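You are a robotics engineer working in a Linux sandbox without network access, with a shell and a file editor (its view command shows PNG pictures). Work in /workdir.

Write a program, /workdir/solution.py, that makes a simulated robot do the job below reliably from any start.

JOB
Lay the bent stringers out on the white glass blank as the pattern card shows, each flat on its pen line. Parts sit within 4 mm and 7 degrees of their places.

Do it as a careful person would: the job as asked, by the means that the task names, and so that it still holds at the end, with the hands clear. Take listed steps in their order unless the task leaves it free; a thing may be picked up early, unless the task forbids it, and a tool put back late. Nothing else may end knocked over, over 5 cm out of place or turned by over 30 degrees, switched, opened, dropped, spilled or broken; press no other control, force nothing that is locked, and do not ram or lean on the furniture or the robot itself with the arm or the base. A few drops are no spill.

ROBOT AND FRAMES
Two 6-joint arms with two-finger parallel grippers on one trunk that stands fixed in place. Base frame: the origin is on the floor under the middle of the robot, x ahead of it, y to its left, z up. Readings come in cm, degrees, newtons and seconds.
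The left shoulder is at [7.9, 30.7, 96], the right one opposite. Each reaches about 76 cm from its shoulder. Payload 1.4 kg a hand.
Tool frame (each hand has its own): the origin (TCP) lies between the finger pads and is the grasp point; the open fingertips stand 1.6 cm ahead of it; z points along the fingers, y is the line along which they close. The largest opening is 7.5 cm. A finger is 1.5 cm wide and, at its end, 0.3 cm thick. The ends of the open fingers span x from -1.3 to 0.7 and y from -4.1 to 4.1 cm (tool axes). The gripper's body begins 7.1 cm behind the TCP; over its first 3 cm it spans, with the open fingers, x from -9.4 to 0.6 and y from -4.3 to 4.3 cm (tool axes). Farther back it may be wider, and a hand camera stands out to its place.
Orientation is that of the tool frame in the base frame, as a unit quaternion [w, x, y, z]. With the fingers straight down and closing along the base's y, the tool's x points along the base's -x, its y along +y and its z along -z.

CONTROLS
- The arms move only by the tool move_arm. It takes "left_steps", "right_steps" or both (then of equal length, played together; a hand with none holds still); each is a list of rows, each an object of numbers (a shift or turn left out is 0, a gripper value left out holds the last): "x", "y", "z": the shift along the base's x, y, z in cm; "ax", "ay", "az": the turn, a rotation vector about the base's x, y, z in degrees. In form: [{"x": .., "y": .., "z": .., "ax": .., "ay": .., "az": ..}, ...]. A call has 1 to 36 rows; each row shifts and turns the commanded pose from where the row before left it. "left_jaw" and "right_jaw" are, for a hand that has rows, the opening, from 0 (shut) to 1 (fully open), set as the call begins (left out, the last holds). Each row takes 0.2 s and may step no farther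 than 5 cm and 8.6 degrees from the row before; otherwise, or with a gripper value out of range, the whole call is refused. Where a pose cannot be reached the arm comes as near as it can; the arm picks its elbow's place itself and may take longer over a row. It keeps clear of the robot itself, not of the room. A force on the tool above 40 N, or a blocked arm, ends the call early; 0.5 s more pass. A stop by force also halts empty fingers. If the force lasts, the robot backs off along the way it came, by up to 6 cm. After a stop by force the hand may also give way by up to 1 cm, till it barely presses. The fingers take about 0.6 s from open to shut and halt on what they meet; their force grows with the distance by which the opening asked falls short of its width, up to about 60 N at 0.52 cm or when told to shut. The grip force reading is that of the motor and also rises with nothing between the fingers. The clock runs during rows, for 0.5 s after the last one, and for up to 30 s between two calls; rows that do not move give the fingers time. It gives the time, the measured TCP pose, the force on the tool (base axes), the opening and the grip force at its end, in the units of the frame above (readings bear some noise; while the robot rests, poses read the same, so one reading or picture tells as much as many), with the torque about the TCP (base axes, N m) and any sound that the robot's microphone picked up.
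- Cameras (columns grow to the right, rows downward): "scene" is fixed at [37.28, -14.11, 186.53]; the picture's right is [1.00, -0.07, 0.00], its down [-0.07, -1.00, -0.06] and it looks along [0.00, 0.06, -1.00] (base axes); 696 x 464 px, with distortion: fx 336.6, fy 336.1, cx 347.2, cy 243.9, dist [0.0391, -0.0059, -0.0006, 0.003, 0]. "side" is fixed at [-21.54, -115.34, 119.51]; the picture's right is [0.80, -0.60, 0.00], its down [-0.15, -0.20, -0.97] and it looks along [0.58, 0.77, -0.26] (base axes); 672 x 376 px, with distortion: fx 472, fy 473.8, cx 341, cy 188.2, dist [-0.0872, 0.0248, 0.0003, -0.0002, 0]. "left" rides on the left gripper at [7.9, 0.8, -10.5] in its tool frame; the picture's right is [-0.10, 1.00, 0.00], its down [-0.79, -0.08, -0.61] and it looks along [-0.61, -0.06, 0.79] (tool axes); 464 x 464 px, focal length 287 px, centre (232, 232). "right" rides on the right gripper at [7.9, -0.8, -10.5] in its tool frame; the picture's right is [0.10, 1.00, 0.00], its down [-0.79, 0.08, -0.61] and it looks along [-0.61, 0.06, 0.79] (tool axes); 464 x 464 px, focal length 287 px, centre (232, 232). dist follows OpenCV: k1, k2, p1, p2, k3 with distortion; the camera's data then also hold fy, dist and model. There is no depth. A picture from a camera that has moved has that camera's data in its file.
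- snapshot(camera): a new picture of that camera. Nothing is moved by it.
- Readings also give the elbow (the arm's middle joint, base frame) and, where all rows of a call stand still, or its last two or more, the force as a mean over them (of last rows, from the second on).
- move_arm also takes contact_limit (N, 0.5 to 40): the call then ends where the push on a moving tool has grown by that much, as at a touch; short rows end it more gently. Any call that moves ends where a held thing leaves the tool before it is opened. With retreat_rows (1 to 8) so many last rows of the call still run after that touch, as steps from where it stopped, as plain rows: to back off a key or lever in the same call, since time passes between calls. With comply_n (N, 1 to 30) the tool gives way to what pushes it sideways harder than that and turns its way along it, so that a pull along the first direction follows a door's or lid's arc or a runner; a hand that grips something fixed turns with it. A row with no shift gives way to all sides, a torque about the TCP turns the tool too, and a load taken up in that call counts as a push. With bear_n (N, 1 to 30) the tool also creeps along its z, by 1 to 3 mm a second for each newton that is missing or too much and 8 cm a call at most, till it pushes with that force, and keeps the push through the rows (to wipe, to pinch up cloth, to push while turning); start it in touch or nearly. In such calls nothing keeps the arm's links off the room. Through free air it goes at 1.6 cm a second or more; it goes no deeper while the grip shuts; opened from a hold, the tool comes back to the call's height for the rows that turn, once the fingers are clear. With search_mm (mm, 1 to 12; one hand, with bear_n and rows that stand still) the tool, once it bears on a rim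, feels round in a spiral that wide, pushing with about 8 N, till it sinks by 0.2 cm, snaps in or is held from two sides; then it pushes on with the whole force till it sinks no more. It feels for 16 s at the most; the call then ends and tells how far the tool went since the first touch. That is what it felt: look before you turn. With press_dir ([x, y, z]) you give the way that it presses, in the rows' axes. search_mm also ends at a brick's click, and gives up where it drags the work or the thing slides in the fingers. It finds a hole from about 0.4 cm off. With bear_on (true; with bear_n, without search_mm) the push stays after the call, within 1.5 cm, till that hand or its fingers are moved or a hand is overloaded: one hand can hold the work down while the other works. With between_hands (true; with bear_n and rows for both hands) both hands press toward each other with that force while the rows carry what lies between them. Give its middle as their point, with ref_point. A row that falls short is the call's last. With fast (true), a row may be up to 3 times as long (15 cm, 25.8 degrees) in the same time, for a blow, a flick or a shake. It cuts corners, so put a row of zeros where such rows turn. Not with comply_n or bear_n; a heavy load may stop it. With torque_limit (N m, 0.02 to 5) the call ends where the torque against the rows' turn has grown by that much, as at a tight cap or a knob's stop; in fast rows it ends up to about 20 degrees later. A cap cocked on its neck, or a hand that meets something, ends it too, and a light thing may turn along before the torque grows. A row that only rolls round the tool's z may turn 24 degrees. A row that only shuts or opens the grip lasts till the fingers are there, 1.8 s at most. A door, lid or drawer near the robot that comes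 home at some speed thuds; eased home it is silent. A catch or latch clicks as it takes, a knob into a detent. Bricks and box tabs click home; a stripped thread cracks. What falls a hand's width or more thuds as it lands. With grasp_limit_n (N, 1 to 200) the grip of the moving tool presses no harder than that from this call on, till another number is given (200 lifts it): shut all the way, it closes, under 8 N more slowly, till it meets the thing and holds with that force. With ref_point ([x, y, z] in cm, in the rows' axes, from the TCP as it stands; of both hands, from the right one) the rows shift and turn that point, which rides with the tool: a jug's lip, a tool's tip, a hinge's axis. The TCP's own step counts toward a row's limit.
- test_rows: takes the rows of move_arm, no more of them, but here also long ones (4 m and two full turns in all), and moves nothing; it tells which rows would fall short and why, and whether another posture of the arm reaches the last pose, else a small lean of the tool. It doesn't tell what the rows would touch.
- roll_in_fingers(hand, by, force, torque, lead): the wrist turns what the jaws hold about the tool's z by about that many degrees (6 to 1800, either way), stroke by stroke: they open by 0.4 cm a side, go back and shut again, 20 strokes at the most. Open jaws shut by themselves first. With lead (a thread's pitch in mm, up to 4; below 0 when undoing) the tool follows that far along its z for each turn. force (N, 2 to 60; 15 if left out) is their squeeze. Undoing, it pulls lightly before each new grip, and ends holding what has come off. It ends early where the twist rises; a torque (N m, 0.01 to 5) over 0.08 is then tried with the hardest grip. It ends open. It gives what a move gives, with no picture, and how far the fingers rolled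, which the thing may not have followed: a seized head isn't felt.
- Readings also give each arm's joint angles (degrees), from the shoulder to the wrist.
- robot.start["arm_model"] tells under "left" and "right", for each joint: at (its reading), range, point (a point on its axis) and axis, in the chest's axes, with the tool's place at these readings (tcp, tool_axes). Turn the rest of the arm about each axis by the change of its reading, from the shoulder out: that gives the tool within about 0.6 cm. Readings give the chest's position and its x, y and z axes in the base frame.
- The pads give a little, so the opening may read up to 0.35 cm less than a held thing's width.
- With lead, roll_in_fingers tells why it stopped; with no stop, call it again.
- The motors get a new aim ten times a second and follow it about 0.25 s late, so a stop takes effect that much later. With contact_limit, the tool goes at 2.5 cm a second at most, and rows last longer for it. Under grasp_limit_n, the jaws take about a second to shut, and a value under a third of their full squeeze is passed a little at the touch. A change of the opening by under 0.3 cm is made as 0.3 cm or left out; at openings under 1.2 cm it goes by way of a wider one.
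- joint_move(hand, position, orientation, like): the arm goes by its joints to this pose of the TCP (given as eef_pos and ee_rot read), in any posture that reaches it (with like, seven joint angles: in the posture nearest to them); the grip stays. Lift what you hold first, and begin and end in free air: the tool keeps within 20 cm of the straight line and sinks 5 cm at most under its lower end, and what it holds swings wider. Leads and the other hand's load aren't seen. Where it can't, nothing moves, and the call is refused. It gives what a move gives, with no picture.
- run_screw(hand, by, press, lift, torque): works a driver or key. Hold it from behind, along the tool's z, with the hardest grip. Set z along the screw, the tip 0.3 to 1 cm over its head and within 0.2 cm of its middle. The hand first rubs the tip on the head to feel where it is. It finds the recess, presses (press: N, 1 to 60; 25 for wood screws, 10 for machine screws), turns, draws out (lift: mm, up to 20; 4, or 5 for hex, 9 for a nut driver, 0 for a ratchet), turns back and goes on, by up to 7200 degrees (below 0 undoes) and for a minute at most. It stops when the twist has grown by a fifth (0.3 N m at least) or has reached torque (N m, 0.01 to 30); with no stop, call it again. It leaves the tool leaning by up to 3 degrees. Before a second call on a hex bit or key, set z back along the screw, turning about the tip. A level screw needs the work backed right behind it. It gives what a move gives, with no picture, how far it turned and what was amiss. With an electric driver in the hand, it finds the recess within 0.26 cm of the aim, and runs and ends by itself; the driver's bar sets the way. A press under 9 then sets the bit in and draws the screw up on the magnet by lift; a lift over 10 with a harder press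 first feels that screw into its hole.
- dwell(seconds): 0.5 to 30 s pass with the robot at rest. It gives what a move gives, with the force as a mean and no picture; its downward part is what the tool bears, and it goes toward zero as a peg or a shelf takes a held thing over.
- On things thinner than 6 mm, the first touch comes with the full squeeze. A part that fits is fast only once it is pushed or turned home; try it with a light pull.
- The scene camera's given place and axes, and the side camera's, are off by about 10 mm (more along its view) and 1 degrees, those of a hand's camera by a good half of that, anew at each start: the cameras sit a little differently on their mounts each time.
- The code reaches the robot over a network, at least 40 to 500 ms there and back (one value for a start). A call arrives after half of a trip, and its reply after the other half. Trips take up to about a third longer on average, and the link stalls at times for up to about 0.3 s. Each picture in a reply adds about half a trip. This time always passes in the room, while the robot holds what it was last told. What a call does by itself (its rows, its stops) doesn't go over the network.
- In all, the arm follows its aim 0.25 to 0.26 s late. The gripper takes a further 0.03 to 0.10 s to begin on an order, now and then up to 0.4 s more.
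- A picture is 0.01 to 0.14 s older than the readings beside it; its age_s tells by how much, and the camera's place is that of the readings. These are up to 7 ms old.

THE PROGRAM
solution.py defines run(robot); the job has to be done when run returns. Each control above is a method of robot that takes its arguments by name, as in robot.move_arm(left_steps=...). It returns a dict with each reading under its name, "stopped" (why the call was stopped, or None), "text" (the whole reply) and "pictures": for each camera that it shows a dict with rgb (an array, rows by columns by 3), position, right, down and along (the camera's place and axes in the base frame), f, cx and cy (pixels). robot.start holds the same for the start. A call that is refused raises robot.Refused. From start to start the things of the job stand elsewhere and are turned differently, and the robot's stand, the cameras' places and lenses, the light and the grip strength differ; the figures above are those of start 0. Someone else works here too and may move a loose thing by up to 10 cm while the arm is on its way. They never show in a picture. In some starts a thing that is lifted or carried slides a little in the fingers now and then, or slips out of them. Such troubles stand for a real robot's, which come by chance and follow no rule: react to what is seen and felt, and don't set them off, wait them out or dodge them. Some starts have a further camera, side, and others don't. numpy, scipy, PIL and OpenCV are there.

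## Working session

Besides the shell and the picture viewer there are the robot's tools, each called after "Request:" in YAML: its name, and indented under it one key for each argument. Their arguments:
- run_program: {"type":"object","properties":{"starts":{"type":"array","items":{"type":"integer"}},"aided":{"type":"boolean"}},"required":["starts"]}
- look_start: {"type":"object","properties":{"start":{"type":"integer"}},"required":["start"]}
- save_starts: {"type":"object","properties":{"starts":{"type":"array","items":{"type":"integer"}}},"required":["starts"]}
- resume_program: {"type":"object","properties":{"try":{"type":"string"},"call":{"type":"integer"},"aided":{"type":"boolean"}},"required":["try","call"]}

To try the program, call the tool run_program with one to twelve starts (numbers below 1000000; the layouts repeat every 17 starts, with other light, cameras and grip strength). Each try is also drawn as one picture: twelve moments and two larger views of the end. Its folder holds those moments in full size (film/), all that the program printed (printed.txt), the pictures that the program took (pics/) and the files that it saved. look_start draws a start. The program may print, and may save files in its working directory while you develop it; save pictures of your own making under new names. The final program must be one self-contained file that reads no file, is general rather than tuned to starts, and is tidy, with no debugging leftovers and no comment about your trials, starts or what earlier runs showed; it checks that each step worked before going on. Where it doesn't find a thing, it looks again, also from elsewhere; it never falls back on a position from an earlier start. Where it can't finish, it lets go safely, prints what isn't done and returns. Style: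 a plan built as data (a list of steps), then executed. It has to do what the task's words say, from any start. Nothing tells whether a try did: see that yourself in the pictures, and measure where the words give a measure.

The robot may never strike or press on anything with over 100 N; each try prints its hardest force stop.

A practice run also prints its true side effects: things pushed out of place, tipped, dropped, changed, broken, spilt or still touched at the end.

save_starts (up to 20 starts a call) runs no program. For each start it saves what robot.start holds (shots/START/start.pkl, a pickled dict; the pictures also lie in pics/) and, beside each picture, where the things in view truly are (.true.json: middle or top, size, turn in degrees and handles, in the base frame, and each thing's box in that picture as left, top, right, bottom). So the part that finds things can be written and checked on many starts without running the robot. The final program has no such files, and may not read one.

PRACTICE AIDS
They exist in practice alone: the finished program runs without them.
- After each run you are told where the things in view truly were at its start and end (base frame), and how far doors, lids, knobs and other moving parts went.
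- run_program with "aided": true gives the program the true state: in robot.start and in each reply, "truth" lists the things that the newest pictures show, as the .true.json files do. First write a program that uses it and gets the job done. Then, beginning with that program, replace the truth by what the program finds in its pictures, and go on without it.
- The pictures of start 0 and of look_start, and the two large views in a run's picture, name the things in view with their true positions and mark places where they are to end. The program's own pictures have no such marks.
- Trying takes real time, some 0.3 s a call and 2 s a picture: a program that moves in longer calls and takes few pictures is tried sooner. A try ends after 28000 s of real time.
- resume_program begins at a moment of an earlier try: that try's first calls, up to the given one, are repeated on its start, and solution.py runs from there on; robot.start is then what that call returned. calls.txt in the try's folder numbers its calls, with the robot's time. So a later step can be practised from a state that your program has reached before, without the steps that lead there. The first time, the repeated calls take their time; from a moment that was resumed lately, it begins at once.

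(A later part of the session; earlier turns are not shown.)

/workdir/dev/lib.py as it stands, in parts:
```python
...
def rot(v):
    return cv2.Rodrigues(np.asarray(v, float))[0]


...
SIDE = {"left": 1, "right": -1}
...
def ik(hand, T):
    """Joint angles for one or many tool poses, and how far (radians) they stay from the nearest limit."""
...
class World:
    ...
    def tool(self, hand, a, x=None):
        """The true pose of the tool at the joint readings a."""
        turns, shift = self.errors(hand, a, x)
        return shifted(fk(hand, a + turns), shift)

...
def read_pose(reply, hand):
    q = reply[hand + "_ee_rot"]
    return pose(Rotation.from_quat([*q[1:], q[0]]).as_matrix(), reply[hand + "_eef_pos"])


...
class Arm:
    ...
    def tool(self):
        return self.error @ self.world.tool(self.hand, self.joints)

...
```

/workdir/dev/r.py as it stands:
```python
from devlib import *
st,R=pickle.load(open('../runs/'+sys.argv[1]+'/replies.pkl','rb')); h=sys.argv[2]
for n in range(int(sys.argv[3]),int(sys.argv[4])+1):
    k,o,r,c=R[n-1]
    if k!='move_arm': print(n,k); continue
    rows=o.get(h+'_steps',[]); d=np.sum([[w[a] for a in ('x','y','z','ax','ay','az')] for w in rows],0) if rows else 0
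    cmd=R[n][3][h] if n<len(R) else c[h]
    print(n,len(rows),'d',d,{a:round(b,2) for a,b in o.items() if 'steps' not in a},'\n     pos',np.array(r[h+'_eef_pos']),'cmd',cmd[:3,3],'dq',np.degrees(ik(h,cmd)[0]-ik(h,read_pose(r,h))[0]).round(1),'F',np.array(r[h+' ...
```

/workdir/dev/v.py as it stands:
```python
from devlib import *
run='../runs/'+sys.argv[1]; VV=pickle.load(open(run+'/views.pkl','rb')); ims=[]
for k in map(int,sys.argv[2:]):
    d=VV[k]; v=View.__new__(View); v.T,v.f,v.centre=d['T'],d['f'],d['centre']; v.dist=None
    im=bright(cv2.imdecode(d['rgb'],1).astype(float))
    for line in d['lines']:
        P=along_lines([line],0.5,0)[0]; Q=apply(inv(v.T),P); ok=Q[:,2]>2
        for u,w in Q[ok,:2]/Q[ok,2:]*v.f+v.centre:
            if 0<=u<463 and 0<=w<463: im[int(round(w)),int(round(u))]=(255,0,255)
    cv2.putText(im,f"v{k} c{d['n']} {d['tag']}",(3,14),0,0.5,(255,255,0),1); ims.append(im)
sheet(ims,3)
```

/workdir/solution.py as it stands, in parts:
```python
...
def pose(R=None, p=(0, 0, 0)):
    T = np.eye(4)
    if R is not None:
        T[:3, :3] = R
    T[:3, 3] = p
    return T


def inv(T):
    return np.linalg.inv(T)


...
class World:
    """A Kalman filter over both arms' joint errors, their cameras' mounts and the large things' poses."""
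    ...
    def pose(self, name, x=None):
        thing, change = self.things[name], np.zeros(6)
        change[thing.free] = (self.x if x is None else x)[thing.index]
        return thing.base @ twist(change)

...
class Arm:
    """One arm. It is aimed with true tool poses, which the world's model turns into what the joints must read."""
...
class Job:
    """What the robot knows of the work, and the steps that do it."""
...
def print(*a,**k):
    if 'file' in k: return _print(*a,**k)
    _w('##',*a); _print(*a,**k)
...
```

View /tmp/a.png

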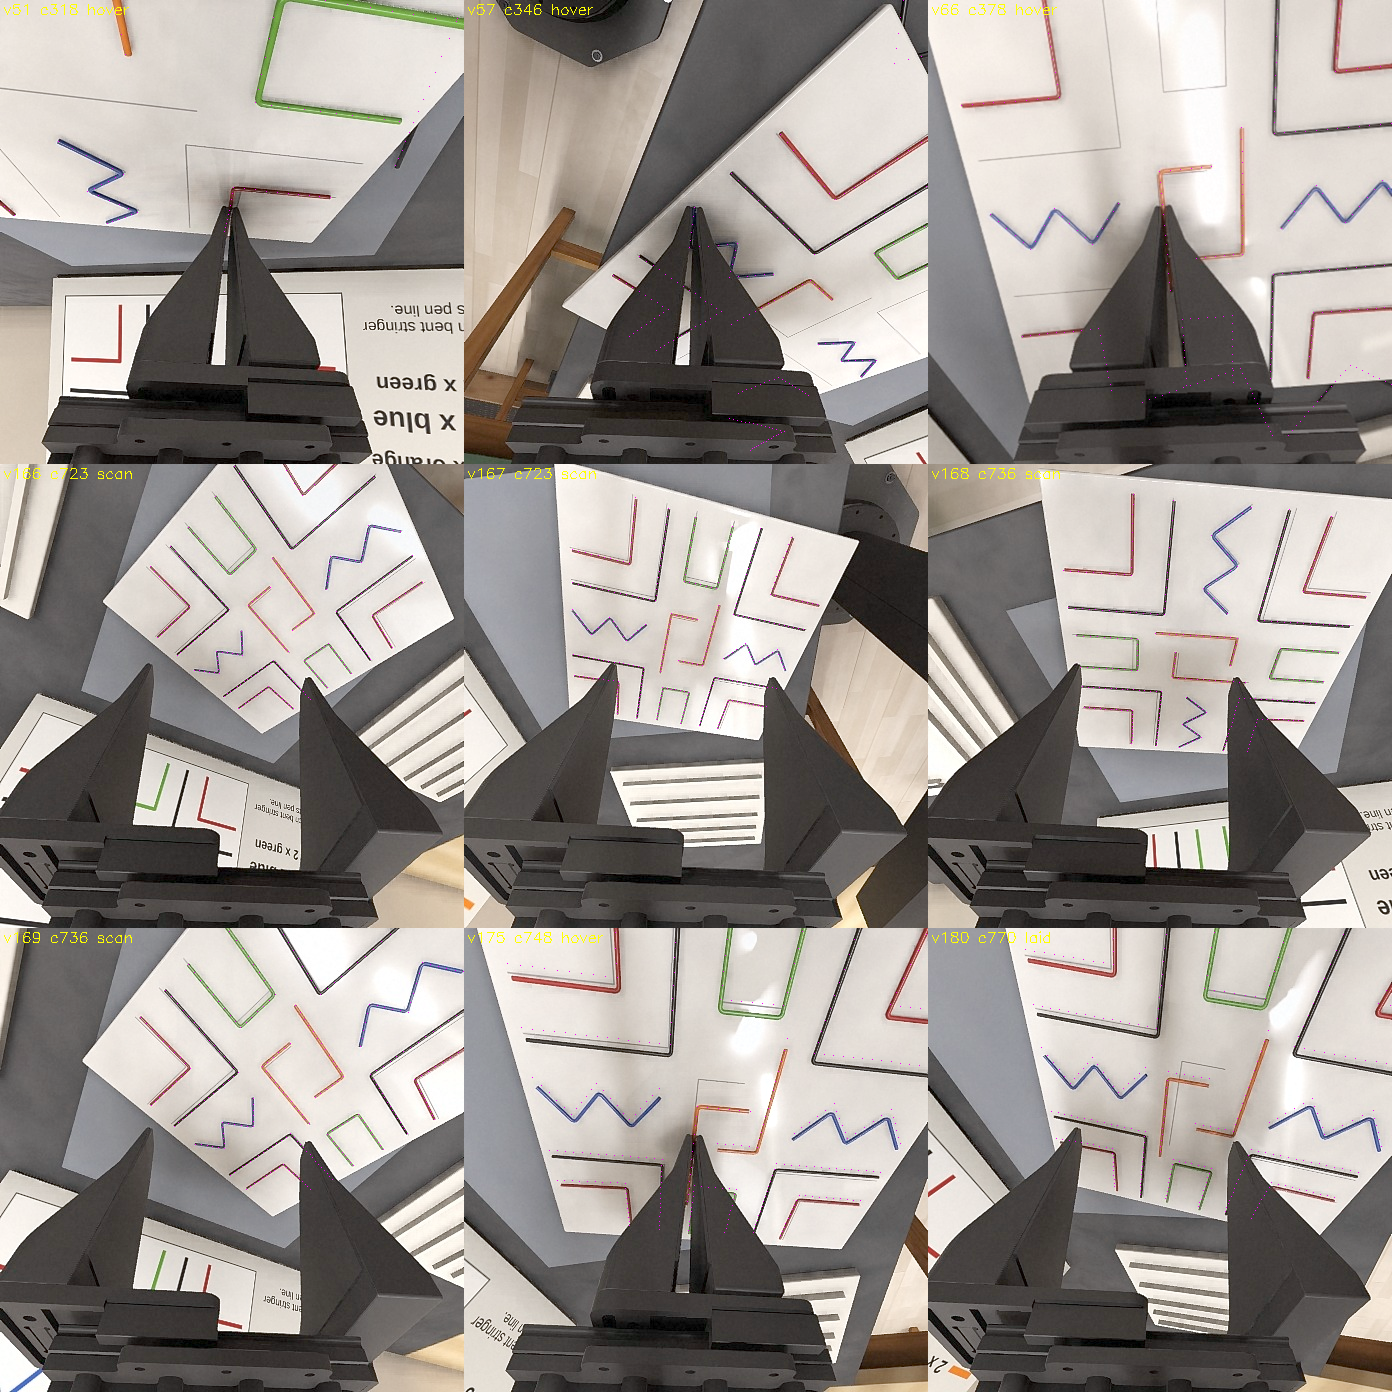

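```bash
cd /workdir/runs && cat > /workdir/dev/tr.sh <<'E'
#!/bin/bash
# tr.sh run : troubles with the lines before them
for r in "$@"; do echo "== $r"; grep -v "hover\|\] blank\|laid" /workdir/runs/$r/debug.txt | sed 's/the force on the tool.*//; s/ t=.*//; s/Trouble: the //; s/fingers do not hold the//; s/ stringer; they are//' | grep -B2 "##" | grep -v "^--\|PARTS\|STEP" | cut -c1-150; done
E
chmod +x /workdir/dev/tr.sh; /workdir/dev/tr.sh 019_start32 019_start23 019_start28 019_start19
```

```text
== 019_start32
[18] ## left arm fell short
[33] ## left arm fell short
[95] ## right arm fell short
[156]    weak [0 0]/[65 86] 1.0
[156]    weak [0 0]/[64 86] 1.0
[156] ## blank is not where it was
[187]    weak [17 37]/[67 87] 1.0
[187]    weak [18 36]/[67 87] 1.0
[187] ## blank is not where it was
[321]    weak [7 1]/[48 48] 7.0
[321]    weak [14  0]/[49 50] 7.0
[321] ## blank is not where it was
[360] PICK v57 orange [34.4  9.6 75.8] ->12 right cost 0.9 open 1.7 pr True z [ 0.21  0.04 -0.98] share 0.97 moved 0.09 0.6
[365]   shut w 0.58 off [-0.03  0.05  0.48] F [0. 0. 4.]
[365] ##  orange 0.58 cm apart
[400]    weak [18 21]/[66 25] 1.0
[400]    weak [23 21]/[66 24] 1.0
[400] ## blank is not where it was
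[518] PICK v97 black [18.3 14.5 74.5] ->None left cost 5.6 open 1.7 pr True z [-0.2  -0.12 -0.97] share 0.20 moved 0.60 2.0
[518] ## black stringer is not where it was
== 019_start23
[66] PICK v0 green [60.2  1.4 74.7] ->8 left cost 6.1 open 1.7 pr True z [ 0.49 -0.05 -0.87] share 0.98 moved 0.01 0.4
[71]   shut w 0.00 off [-0.08 -0.06  0.13] F [ 1. -1.  5.]
[71] ##  green 0.00 cm apart
[84] PICK v5 red [ 32.7 -19.3  74.3] ->7 right cost 0.4 open 1.7 pr True z [ 0.01  0.01 -1.  ] share 0.97 moved 0.03 0.1
[89]   shut w 0.90 off [ 0.27  0.28 -0.03] F [-1.  2. 25.]
[89] ##  red 0.90 cm apart
[122] PICK v12 black [33.6 38.  74.1] ->4 left cost 0.6 open 1.7 pr True z [ 0.05  0.15 -0.99] share 0.93 moved 0.01 0.9
[127]   shut w 1.22 off [0.23 0.39 0.12] F [-3.  1. 25.]
[127] ##  black 1.22 cm apart
[151]    weak [18 18]/[37 73] 1.0
[151]    weak [18 17]/[37 73] 1.0
[151] ## blank is not where it was
[239]    weak [ 5 23]/[20 97] 1.0
[239]    weak [ 7 24]/[20 97] 1.0
[239] ## blank is not where it was
[280]   shut w 0.22 off [ 0.2  -0.2  -0.02] F [5. 0. 8.]
[300] PICK v53 black [57.2 33.2 75.1] ->4 left cost 3.3 open 1.7 pr True z [ 0.18  0.27 -0.95] share 0.74 moved 0.03 1.3
[300] ## black stringer is not where it was
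[408] PICK v83 red [ 32.5 -19.1  74.3] ->7 right cost 0.6 open 1.7 pr True z [-0.01 -0.01 -1.  ] share 0.97 moved 0.03 0.5
[413]   shut w 1.48 off [ 0.35 -0.03 -0.04] F [-2.  3. 26.]
[413] ##  red 1.48 cm apart
[460]    weak [11 35]/[32 35] 1.0
[472] PICK v97 black [57.2 33.3 75.2] ->6 left cost 3.4 open 1.7 pr True z [ 0.25 -0.2  -0.95] share 0.62 moved 0.15 0.5
[472] ## black stringer is not where it was
[482] PICK v102 black [57.2 33.2 75.2] ->6 left cost 3.4 open 1.7 pr True z [ 0.27 -0.21 -0.94] share 0.72 moved 0.07 1.2
[488]   shut w 0.00 off [-0.19  0.06 -0.09] F [-2. -1.  0.]
[488] ##  black 0.00 cm apart
[500] PICK v107 black [57.3 33.1 75.2] ->4 left cost 3.1 open 1.7 pr True z [ 0.17  0.24 -0.96] share 0.74 moved 0.14 1.5
[506]   shut w 0.00 off [-0.26 -0.23  0.2 ] F [1. 0. 1.]
[506] ##  black 0.00 cm apart
== 019_start28
[137] PICK v15 red [ 32.2 -37.9  74.3] ->3 right cost 0.5 open 1.7 pr True z [-0.04 -0.17 -0.98] share 0.97 moved 0.15 0.4
[142]   shut w 1.26 off [ 0.05 -0.17  0.03] F [-4. -2. 27.]
[142] ##  red 1.26 cm apart
[191] PICK v25 orange [53.  14.1 75.8] ->9 left cost 1.5 open 1.7 pr True z [ 0.35 -0.02 -0.94] share 0.97 moved 0.03 0.2
[196]   shut w 0.60 off [0.28 0.02 0.42] F [-6.  2.  2.]
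[196] ##  orange 0.60 cm apart
[458] PICK v80 red [ 32.2 -38.   74.2] ->3 right cost 0.7 open 1.7 pr True z [-0.04 -0.2  -0.98] share 0.97 moved 0.05 0.3
[463]   shut w 1.35 off [ 0.06 -0.23  0.12] F [-1.  0. 30.]
[463] ##  red 1.35 cm apart
[509] PICK v94 red [ 32.2 -38.   74.2] ->3 right cost 1.3 open 1.7 pr True z [-0.05 -0.2  -0.98] share 0.97 moved 0.04 0.2
[514] ## arm stopped: stopped in row 1 (right hand): 
== 019_start19
[374] PICK v66 black [54.9 39.1 74.9] ->2 left cost 5.7 open 1.7 pr True z [ 0.19  0.18 -0.97] share 0.94 moved 0.15 0.7
[379]   shut w 0.00 off [-0.11  0.16  0.26] F [-7. -1.  4.]
[379] ##  black 0.00 cm apart
[675]    weak [17 11]/[35 12] 1.0
[675]    weak [16 11]/[36 12] 1.0
[675] ## blank is not where it was
[708]    weak [13  0]/[30  0] 1.0
[708]    weak [15  0]/[30  0] 1.0
[708] ## blank is not where it was
```

```bash
cd /workdir/runs && f() { grep -v "hover\|shut\|\] blank\|weak" 019_start$1/debug.txt | sed 's/the force on the tool.*//; s/ open .* share/ sh/; s/ t=.*//' | awk -F'[][]' "\$2>=$2 && \$2<=$3" | cut -c1-${4:-110}; }; f 17 64 64 420; f 17 400 900 | grep -v laid
```

```text
[64] PARTS 14 30 bla[41.8 14.6 75.8]1.00 bla[64.3 17.5 74. ]1.00 bla[53.3 21.4 75.8]1.00 bla[35.8 14.7 75. ]0.98 gre[ 49.  -37.6  75.9]1.00 gre[ 53.7 -22.8  74.9]1.00 red[ 54.3 -38.7  75.9]1.00 red[ 50.4 -45.2  75.3]1.00 blu[ 53.6 -51.3  75.9]1.00 ora[41.3  9.9 75.9]1.00 ora[49.2 10.5 75.8]1.00 red[ 51.8 -45.4  75.5]0.95 blu[ 49.  -49.8  75.9]0.95 red[ 55.7 -39.8  75.8]0.95
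[64] STEP lay the stringers out
[403] PICK v70 blue [ 48.  -49.9  75.4] ->10 right cost 3.1 sh 0.97 moved 0.24 3.2
[425] PICK v74 red [ 55.7 -40.1  75.8] ->7 right cost 2.3 sh 0.10 moved 0.25 3.6
[425] ## Trouble: the red stringer is not where it was
[433] PARTS 15 4 red[ 50.8 -46.   75.3]0.96 red[ 55.9 -41.7  75.7]0.86
[435] ## Trouble: the blank is not where it was
[448] find_blank [ 46.76 -11.17  74.84] 0.9013236888134935
[448] PARTS 15 6 
[451] ## Trouble: the blank is not where it was
[464] find_blank [ 46.53 -11.45  74.86] 0.9011982548335986
[464] PARTS 15 6 
[467] ## Trouble: the blank is not where it was
[480] find_blank [ 46.77 -11.19  74.87] 0.9002715389394004
[480] PARTS 15 6 
[483] PICK v97 red [ 55.5 -40.3  75.8] ->3 right cost 3.3 sh 0.97 moved 0.24 2.1
[507] PICK v102 red [41.1 -2.4 75. ] ->3 right cost 0.3 sh 0.97 moved 0.01 0.3
[526] PICK v106 red [ 55.9 -41.7  75.7] ->7 right cost 1.7 sh 0.97 moved 0.06 0.3
[550] PICK v111 red [ 50.9 -45.9  75.3] ->5 right cost 5.0 sh 0.97 moved 0.10 4.1
[555] ## Trouble: the fingers do not hold the red stringer; they are 0.03 cm apart
[565] PARTS 14 4 red[ 50.9 -46.1  75.1]0.84
[567] PICK v116 red [ 50.9 -46.1  75.1] ->5 right cost 3.3 sh 0.97 moved 0.05 7.7
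[586] STEP look again for missing stringers
[647] PARTS 14 30 
[647] STEP fetch stringers from under the blank
[678] find_blank [ 42.3  -25.4   75.76] 0.7695458742399708
[678] PARTS 13 6 bla[ 39.4 -31.8  76.6]0.96 bla[ 56.4 -17.9  75.9]0.84 bla[ 59.6 -15.8  74.3]0.69 gre[ 54.9 -3
[695] PARTS 13 8 bla[ 59.6 -15.8  74.4]0.89 gre[ 62.1 -13.3  74.3]1.00 bla[ 58.2 -16.5  74.5]0.75 red[ 62.4 -1
[698] PICK v136 red [ 39.  -33.3  76.8] ->5 right cost 1.0 sh 0.97 moved 0.03 0.5
[721] PICK v141 black [ 39.4 -31.8  76.6] ->4 right cost 0.4 sh 0.98 moved 0.03 0.3
[740] PICK v145 black [ 58.3 -16.8  74.6] ->2 right cost 4.1 sh 0.82 moved 0.29 2.2
[749] ## Trouble: the blank is not where it was
[765] find_blank [ 41.94 -25.27  75.9 ] 0.7816048236317265
[765] PARTS 14 6 bla[ 37.3 -18.8  75.5]1.00 bla[ 37.  -45.1  75. ]0.82
[768] PICK v152 red [ 57.6 -15.6  74.6] ->7 right cost 2.8 sh 0.97 moved 0.12 0.5
[789] PICK v156 black [ 59.5 -15.9  74.4] ->6 right cost 2.0 sh 0.98 moved 0.12 0.7
[810] PICK v160 green [ 55.  -31.1  74.4] ->11 right cost 0.6 sh 0.98 moved 0.06 0.2
[834] PICK v165 orange [ 57.2 -23.3  74.5] ->12 right cost 0.8 sh 0.97 moved 0.07 0.3
[840] ## Trouble: the fingers do not hold the orange stringer; they are 0.38 cm apart
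[845] PICK v166 black [ 37.  -45.9  74.9] ->0 right cost 1.1 sh 0.61 moved 0.72 2.4
[845] ## Trouble: the black stringer is not where it was
[853] PARTS 14 4 bla[ 41.8 -43.4  77.8]0.49
[855] PICK v171 red [ 57.3 -29.5  74.2] ->1 right cost 1.2 sh 0.97 moved 0.05 0.8
[874] PICK v175 orange [49.3 10.5 75.8] ->9 right cost 3.1 sh 0.97 moved 0.02 0.3
[895] PICK v179 green [ 62.1 -13.4  74.3] ->8 right cost 3.9 sh 0.98 moved 0.16 1.5
```

```bash
cd /workdir/dev && cat > replay.py <<'E'
"""replay.py run [last call]: feeds a run's recorded replies to its own solution.py; dumps every locate's inputs."""
import sys,os,glob,pickle,importlib.util,numpy as np,cv2,copy
from multiprocessing import Pool
class Stop(BaseException): pass
class Robot:
    class Refused(Exception): pass
    def __init__(s,run,last):
        s.start,s.R=pickle.load(open(run+'/replies.pkl','rb')); s.n=0; s.last=min(last,len(s.R)); s.bad=0
        s.pics=sorted((f for f in glob.glob(run+'/pics/*.png') if not os.path.basename(f).startswith('000')),key=lambda f:int(os.path.basename(f).split('_')[0]))
    def __getattr__(s,k):
        def f(**o):
            if s.n>=s.last or s.R[s.n][0]!=k: raise Stop(f'{s.n} {k}')
            r=copy.deepcopy(s.R[s.n][2]); s.n+=1
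            if k=='snapshot':
                s.file=s.pics.pop(0); p=r['pictures'][o['camera']]; p['rgb']=cv2.imread(s.file)[...,::-1].copy(); s.pic={**p,'rgb':s.file,'call':s.n}
            return r
        return f
def load(path):
    spec=importlib.util.spec_from_file_location('lib',path); m=importlib.util.module_from_spec(spec); sys.modules['lib']=m; spec.loader.exec_module(m); return m
def job(name):
    cv2.setNumThreads(1)
    run='/workdir/runs/'+name; os.makedirs('/tmp/rp/'+name,exist_ok=True); os.chdir('/tmp/rp/'+name)
    sys.stdout=open('out.txt','w')
    m=load(run+'/solution.py'); rb=Robot(run,10**6); ev=[]
    pic,loc,put,bw=m.Arm.picture,m.Job.locate,m.World.put,m.build_world
    def picture(self):
        v=pic(self); v.src=dict(pic=rb.pic,hand=v.hand,opening=v.opening); return v
    def locate(self,view):
        rods=[(p.kind,m.inv(self.blank)@p.T,p.T,p.stale) for p in self.parts]
        W=self.world; before=dict(x=W.x.copy(),P=W.P.copy(),blank=W.things['blank'].base.copy())
        ok=loc(self,view); ev.append(dict(view.src,rods=rods,ok=ok,T=view.T,B=W.pose('blank'),before=before,n=rb.n)); return ok
    def build(world,views):
        ev.append(dict(survey=[v.src for v in views],layout={n:world.pose(n) for n in world.things},mounts=world.nominal)); bw(world,views)
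        ev[-1]['world']=pickle.dumps(world)
    m.Arm.picture,m.Job.locate,m.build_world=picture,locate,build
    try: m.run(rb); res='end'
    except Stop as e: res=f'stop {e}'
    pickle.dump(ev,open('/tmp/rp/'+name+'.pkl','wb')); sys.stdout=sys.__stdout__
    return f'{name} {res} of {len(rb.R)}, {len(ev)} events'
if __name__=='__main__':
    with Pool(2,maxtasksperchild=1) as p:
        for s in p.imap(job,sys.argv[1:]): print(s,flush=True)
E
export OMP_NUM_THREADS=1 OPENBLAS_NUM_THREADS=1; nohup python3 replay.py 019_start32 019_start23 019_start27 019_start28 019_start19 019_start25 019_start17 019_start18 018_start3 018_start9 > /tmp/replay.log 2>&1 &
cd /workdir/dev; python3 r.py 019_start32 left 17 18; python3 r.py 019_start32 right 95 95;  python3 r.py 019_start27 right 665 665; grep -A16 "STEP fetch" ../runs/019_start17/debug.txt | head -17 | sed 's/array//g' | cut -c1-130
```

```text
17 snapshot
18 12 d [  7.86  11.19   0.01  -0.72   0.11 -65.  ] {'left_jaw': 1.0} 
     pos [20.15 24.79 88.39] cmd [20.15 24.79 88.39] dq [0. 0. 0. 0. 0. 0.] F [-3. -1. -0.] w 7.49 q [ 16. -12.   0. 138.  55.  90.  15.] 
95 11 d [ -9.45   1.52 -10.71   0.77   1.38 -57.94] {'right_jaw': 1.0} 
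     pos [ 29.16 -21.75  80.93] cmd [ 29.16 -21.75  80.93] dq [0. 0. 0. 0. 0. 0.] F [ 2.  1. -1.] w 7.49 q [ 15.  17.   0. 127.  37.  89.  24.] 
665 29 d [ -18.26  -51.52   13.2    -8.34    5.44 -118.93] {'right_jaw': 1.0} 
     pos [40.66  4.7  83.14] cmd [40.66  4.7  83.14] dq [0. 0. 0. 0. 0. 0.] F [-1. -2. -0.] w 7.5 q [ 44.  76.   0.  17.  86.  80. -27.] 
[647] STEP fetch stringers from under the blank
[652] blank 0.9 0.8 (([0.1 , 1.05, 0.19]), ([-1., -0.,  3.])) (([-0.25, -1.12, -0.21]), ([-0.,  0.,  1.]))
[653] blank 0.9 -0.25 (([ 0.  ,  1.02, -0.  ]), ([-8.,  5.,  6.])) (([-0.31, -1.06,  0.22]), ([-1., -2.,  4.]))
[654] blank -5.0 -0.25 (([-0.49, -0.36, -0.83]), ([-8., 22., 28.])) (([-0.33,  0.27, -0.66]), ([ -3., -22.,  29.]))
[655] blank -5.0 0.0 (([-0.41, -0.64, -2.17]), ([ 9., 11.,  3.])) (([ 0.03,  1.81, -1.9 ]), ([  4., -10.,  -1.]))
[656] blank -5.0 0.0 (([-0.56, -1.11, -1.26]), ([ 2., 12., -8.])) (([ 0.07,  1.32, -0.66]), ([ -3., -11.,  -6.]))
[657] blank -5.0 0.0 (([-0.37, -1.24, -0.78]), ([ 0., 13., -5.])) (([ 0.17,  1.25, -0.4 ]), ([ -3., -11.,  -6.]))
[658] blank -5.0 0.0 (([-0.23, -1.26, -0.19]), ([-6., 20., -4.])) (([ 1.02,  1.01, -0.24]), ([  3., -12.,  -5.]))
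[659] blank -5.0 0.0 (([-0.07, -1.07, -0.63]), ([-0., 15., -3.])) (([ 0.67,  1.23, -0.1 ]), ([  2., -12.,  -6.]))
[660] blank -5.0 0.0 (([-0.29, -1.12, -0.67]), ([ 1., 12., -2.])) (([ 0.4 ,  1.16, -0.02]), ([  3., -12.,  -5.]))
[661] blank -5.0 0.0 (([-1.04, -0.59, -0.81]), ([7., 4., 4.])) (([0.16, 1.72, 0.16]), ([ -1., -10.,  -2.]))
[662] blank -5.0 -0.5 (([-0.77, -0.82, -0.01]), ([-6., 17., 14.])) (([0.14, 1.35, 0.21]), ([-1., -7., -0.]))
[663] blank 0.9 0.1 (([-0.34,  0.48, -0.11]), ([-1.,  5., 15.])) (([-0.68, -1.96, -0.43]), ([-4.,  3.,  0.]))
[678] find_blank [ 42.3  -25.4   75.76] 0.7695458742399708
[678]    weak [ 27 175]/[ 54 264] 1.0
[678]    weak [19  3]/[57 17] 1.0
[678] PARTS 13 6 bla[ 39.4 -31.8  76.6]0.96 bla[ 56.4 -17.9  75.9]0.84 bla[ 59.6 -15.8  74.3]0.69 gre[ 54.9 -31.1  74.5]0.78 gre[ 
```

```bash
cd /workdir/dev && python3 - <<'E'
from devlib import *
for run,h,n in (('019_start32','left',18),('019_start32','right',95),('019_start27','right',665)):
    st,R=pickle.load(open('../runs/'+run+'/replies.pkl','rb')); k,o,r,c=R[n-1]; T=c[h]; Q=[]
    for w in o[h+'_steps']:
        T=pose(rot(np.radians([w['ax'],w['ay'],w['az']]))@T[:3,:3],T[:3,3]+[w['x'],w['y'],w['z']]); Q.append(T)
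    print(run,n,'from',c[h][:3,3],np.degrees(ik(h,c[h])[0]).round(),'to',T[:3,3],np.degrees(ik(h,T)[0]).round(),'got',r[h+'_eef_pos'],np.degrees(ik(h,read_pose(r,h))[0]).round(),r['clock']-R[n-2][2]['clock'],r['stopped'])
    print('   path x',np.array([q[0,3] for q in Q]).round(0),'margin',np.array([ik(h,q)[1] for q in Q]).min())
E
grep -n "^18 \|^95 " ../runs/019_start32/calls.txt
python3 - <<'E'
import cv2,glob,numpy as np
F=sorted(glob.glob('/workdir/runs/019_start17/film/*'))
print([f.split('/')[-1] for f in F])
E
python3 v.py 019_start17 122 124 126 128 130 132
```

```text
18:18 38.1 s move_arm
95:95 204.4 s move_arm
['00_0s.png', '01_45s.png', '02_100s.png', '03_210s.png', '04_333s.png', '05_510s.png', '06_707s.png', '07_924s.png', '08_1140s.png', '09_1414s.png', '10_1739s.png', '11_2124s.png']Traceback (most recent call last):
  File "<stdin>", line 6, in <module>
KeyError: 'clock'
```

View /tmp/a.png

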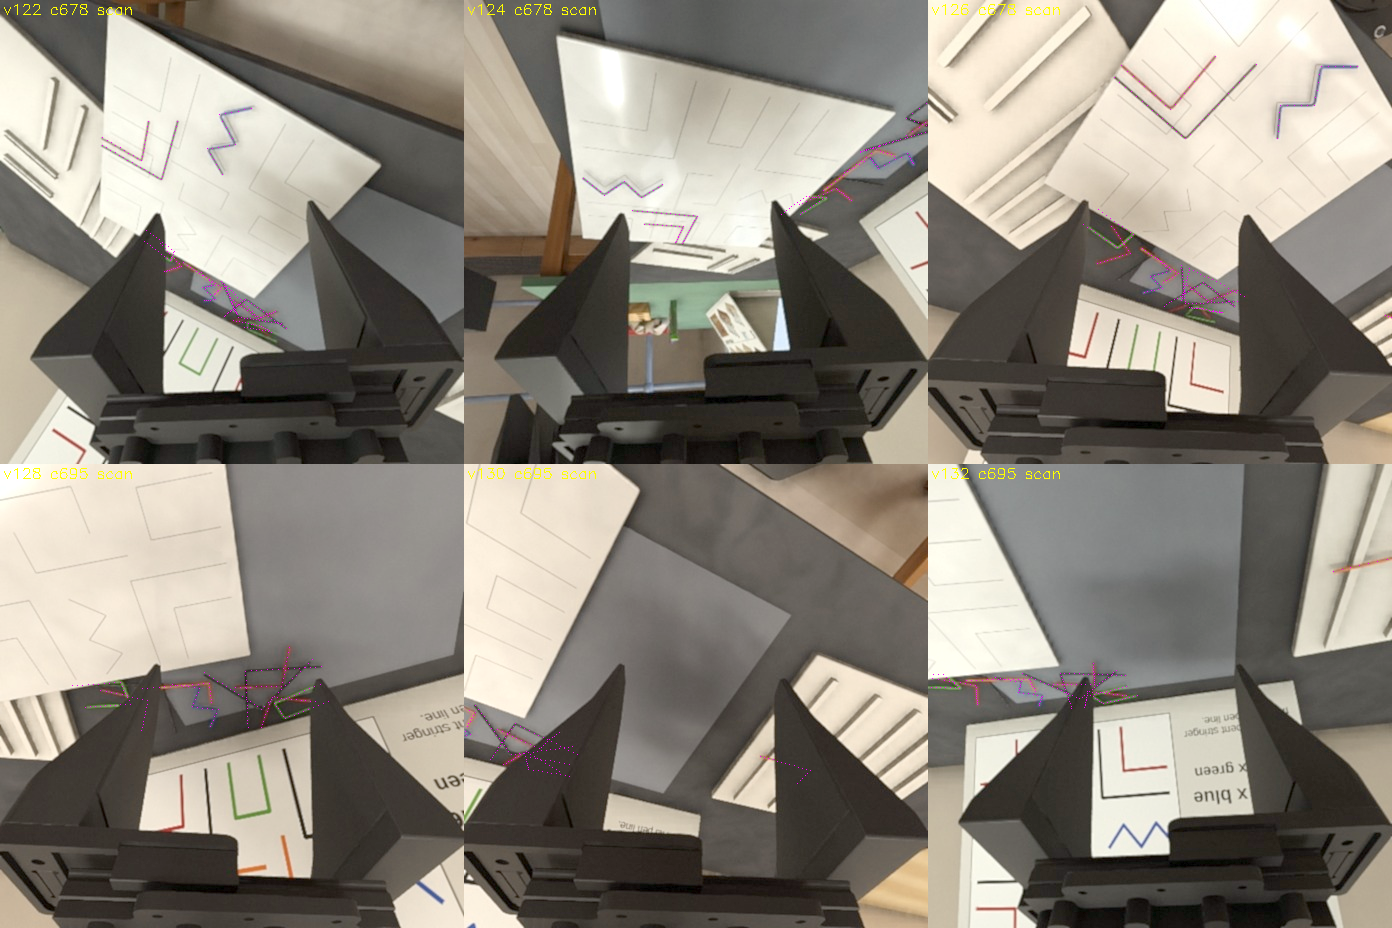

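```bash
cd /workdir/dev && cat /tmp/replay.log; python3 - <<'E'
from devlib import *
for run,h,n in (('019_start32','left',18),('019_start32','right',95),('019_start27','right',665)):
    st,R=pickle.load(open('../runs/'+run+'/replies.pkl','rb')); k,o,r,c=R[n-1]; T=c[h]; Q=[]
    for w in o[h+'_steps']:
        T=pose(rot(np.radians([w['ax'],w['ay'],w['az']]))@T[:3,:3],T[:3,3]+[w['x'],w['y'],w['z']]); Q.append(T)
    print(run,n,'from',c[h][:3,3],np.degrees(ik(h,c[h])[0]).round(),'to',T[:3,3],np.degrees(ik(h,T)[0]).round(),'got',r[h+'_eef_pos'],np.degrees(ik(h,read_pose(r,h))[0]).round())
for run,a,b in (('018_start9',507,518),('019_start19',591,600),('019_start17',653,662)):
    st,R=pickle.load(open('../runs/'+run+'/replies.pkl','rb')); print(run)
    for n in range(a,b+1,2):
        s=''
        for h in SIDE:
            T=read_pose(R[n-1][2],h); C=R[n][3][h]
            def ang(T):
                y=T[:3,1]; return np.degrees([np.arcsin(y[2])*-SIDE[h],np.arctan2(-y[0],y[1]),np.arcsin(T[2,0])])
            s+=f" {h[0]} lean,yaw,pitch {ang(T).round()} cmd {ang(C).round()} dq {np.degrees(ik(h,C)[0]-ik(h,T)[0]).round()}"
        print(n,s)
E
cat x_lift.py | head -30
```

```text
019_start32 end of 584, 169 events
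019_start23 end of 669, 181 events
019_start32 18 from [16.36 19.21 88.04] [-31. -20.  54. -33.  -0.  66.] to [24.23 30.39 88.05] [ -5.  -6.  44. -37.   0. -25.] got [20.15, 24.79, 88.39] [-16. -13.  48. -35.   0.  15.]
019_start32 95 from [ 37.6  -20.4   91.68] [ 20.  23.   2. -24.  -0.  25.] to [ 28.15 -18.87  80.96] [ 20.  16.  38. -54.   1. -33.] got [29.16, -21.75, 80.93] [ 15.  17.  37. -53.   1. -24.]
019_start27 665 from [39.46  6.04 82.78] [ 46.  77. -76.  -3.   9.  28.] to [ 21.2  -45.48  95.98] [-46.  -0.  20. -17.   1.   1.] got [40.66, 4.7, 83.14] [ 44.  76. -74.  -4.  10.  27.]
018_start9
507  l lean,yaw,pitch [31.  2. -0.] cmd [31.  2. -0.] dq [-0.  1. -0. -1. -0.  0.] r lean,yaw,pitch [30.  2.  3.] cmd [31.  2.  3.] dq [ 0.  0.  0. -1.  0. -1.]
509  l lean,yaw,pitch [22.  3. -0.] cmd [32.  2. -0.] dq [-1. -0. -0. -7. -6.  3.] r lean,yaw,pitch [19.  5.  2.] cmd [30.  2.  3.] dq [ 1. -1.  0.  1. 11. -3.]
511  l lean,yaw,pitch [20.  3.  1.] cmd [32.  2. -0.] dq [-1. -0. -1. -9. -7.  2.] r lean,yaw,pitch [19.  6.  1.] cmd [29.  2.  2.] dq [ 1. -1.  0.  2. 11. -3.]
513  l lean,yaw,pitch [19.  3.  0.] cmd [32.  2. -1.] dq [ -1.  -1.  -0.  -7. -10.   3.] r lean,yaw,pitch [19.  4.  3.] cmd [28.  2.  2.] dq [ 1. -1. -0. -4.  8. -4.]
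515  l lean,yaw,pitch [19.  1. -1.] cmd [31.  2. -1.] dq [ -1.  -1.  -0.  -2. -12.   3.] r lean,yaw,pitch [17.  3.  2.] cmd [27.  2.  1.] dq [ 1. -1.  0. -7.  7. -4.]
517  l lean,yaw,pitch [19.  1. -1.] cmd [31.  2. -1.] dq [ -1.  -0.  -0.  -3. -11.   2.] r lean,yaw,pitch [17.  3.  3.] cmd [27.  2.  1.] dq [ 1. -1.  1. -8.  7. -4.]
019_start19
591  l lean,yaw,pitch [28. -1. -7.] cmd [28. -1. -7.] dq [-0.  1. -1. -0. -0.  0.] r lean,yaw,pitch [ 29. -11.   6.] cmd [ 29. -12.   6.] dq [ 0.  1. -0. -1.  0. -1.]
593  l lean,yaw,pitch [17. -1. -9.] cmd [28. -1. -8.] dq [ -1.  -1.   0.  -4. -10.   4.] r lean,yaw,pitch [ 21. -11.   5.] cmd [ 29. -11.   5.] dq [ 1. -1. -0. -3.  7. -3.]
595  l lean,yaw,pitch [ 17.  -2. -10.] cmd [28. -2. -9.] dq [-1. -1. -2. -2. -9.  4.] r lean,yaw,pitch [ 19. -10.   5.] cmd [ 29. -11.   5.] dq [ 1. -0. -1. -5.  8. -3.]
597  l lean,yaw,pitch [ 18.  -2. -10.] cmd [ 28.  -2. -10.] dq [-1.  0. -2. -5. -7.  4.] r lean,yaw,pitch [ 19. -10.   4.] cmd [ 30. -11.   5.] dq [ 1. -1. -0. -2. 11. -3.]
599  l lean,yaw,pitch [ 17.  -2. -10.] cmd [ 28.  -2. -10.] dq [-1.  2. -6. -5. -5.  4.] r lean,yaw,pitch [20. -8.  3.] cmd [ 31. -12.   5.] dq [ 1. -1.  0.  3. 11. -2.]
019_start17
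653  l lean,yaw,pitch [ 31. -10. -17.] cmd [ 31. -11. -18.] dq [ 0.  0. -0. -1. -0. -0.] r lean,yaw,pitch [ 33. -15.   1.] cmd [ 33. -15.   1.] dq [ 0.  0. -0. -0.  1. -0.]
655  l lean,yaw,pitch [ 20.  -8. -19.] cmd [ 31. -11. -18.] dq [-1.  0. -1. -5. -9.  4.] r lean,yaw,pitch [ 24. -14.   1.] cmd [ 33. -14.   1.] dq [ 1. -1. -1. -2.  8. -3.]
657  l lean,yaw,pitch [ 19.  -8. -19.] cmd [ 31. -11. -18.] dq [-1. -1. -1. -5. -9.  4.] r lean,yaw,pitch [ 24. -14.   1.] cmd [ 34. -14.   1.] dq [ 1. -1. -1. -3.  9. -2.]
659  l lean,yaw,pitch [ 19.  -9. -19.] cmd [ 30. -11. -19.] dq [-1. -0. -0. -8. -7.  4.] r lean,yaw,pitch [ 23. -12.  -2.] cmd [ 33. -14.  -0.] dq [ 1. -1. -0.  2. 10. -2.]
661  l lean,yaw,pitch [ 21.  -7. -16.] cmd [ 35. -11. -17.] dq [ -1.  -0.  -0. -11.  -8.   4.] r lean,yaw,pitch [ 21. -11.  -2.] cmd [ 28. -14.  -0.] dq [ 1. -1.  0.  1.  7. -4.]
import sys; sys.path.insert(0,'/workdir/dev')
from devlib import *
TH=20; SQ=1.3
def both(robot,arms,paths,**o):
    n=len(paths[0])
    for f in range(0,n,36):
        rows={}
        for m,p in zip(arms,paths):
            q=[m.command]+p[f:f+36]; rows[m.hand+'_steps']=[row(a,b) for a,b in zip(q,q[1:])]; m.command=q[-1]
        r=robot.move_arm(**rows,**o)
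        for m in arms: m.read(r)
        if r['stopped']: print('STOP',r['stopped'])
    return r
def run(robot):
    W,V,L=world_of('/workdir/runs/009_start2'); B=W.pose('blank'); B=planar(*B[:2,3],wrap(4*heading(B))/4,74.2)
    arms=[Arm(robot,W,h) for h in SIDE]; ims=[]
    def tr():
        r=robot.snapshot(camera='scene'); T=r['truth']; T=T if isinstance(T,list) else T['things']
        x=[t for t in T if 'blank' in t['name']][0]; return x['centre'],x['yaw'],x['tilt']
    def hold(B,h,out,up):
        s=SIDE[h]
        if TH<0:
            R=B[:3,:3]@rx(s*math.radians(TH))@DOWN; return pose(R,apply(B,(0,s*(11.2+out),up))-R@(0,s*3.75,1.58))
        R=B[:3,:3]@rz(-s*np.pi/2)@ry(-math.radians(TH))@DOWN
        low=(R@(0.55,0,1.58))[2]; front=R@(-0.55,0,1.58); p=apply(B,(0,s*(11.2+out),up))
        return pose(R,p-(front[0],front[1],low))
    def go(B,out,up,step,tag):
        goals=[m.aim(hold(B,m.hand,out,up)) for m in arms]; n=max(len(line_path(m.command,g,step)) for m,g in zip(arms,goals))
        paths=[[pose(rot(rotvec(g[:3,:3]@m.command[:3,:3].T)*t)@m.command[:3,:3],m.command[:3,3]*(1-t)+g[:3,3]*t) for t in np.linspace(0,1,n+1)[1:]]+[g]*2 for m,g in zip(arms,goals)]
        both(robot,arms,paths); (tag in('squeeze','lift','carry','up')) and print(tag,*[(m.tool()[:3,3]-hold(B,m.hand,0,0)[:3,3],m.force.round(0)) for m in arms],tr())
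```

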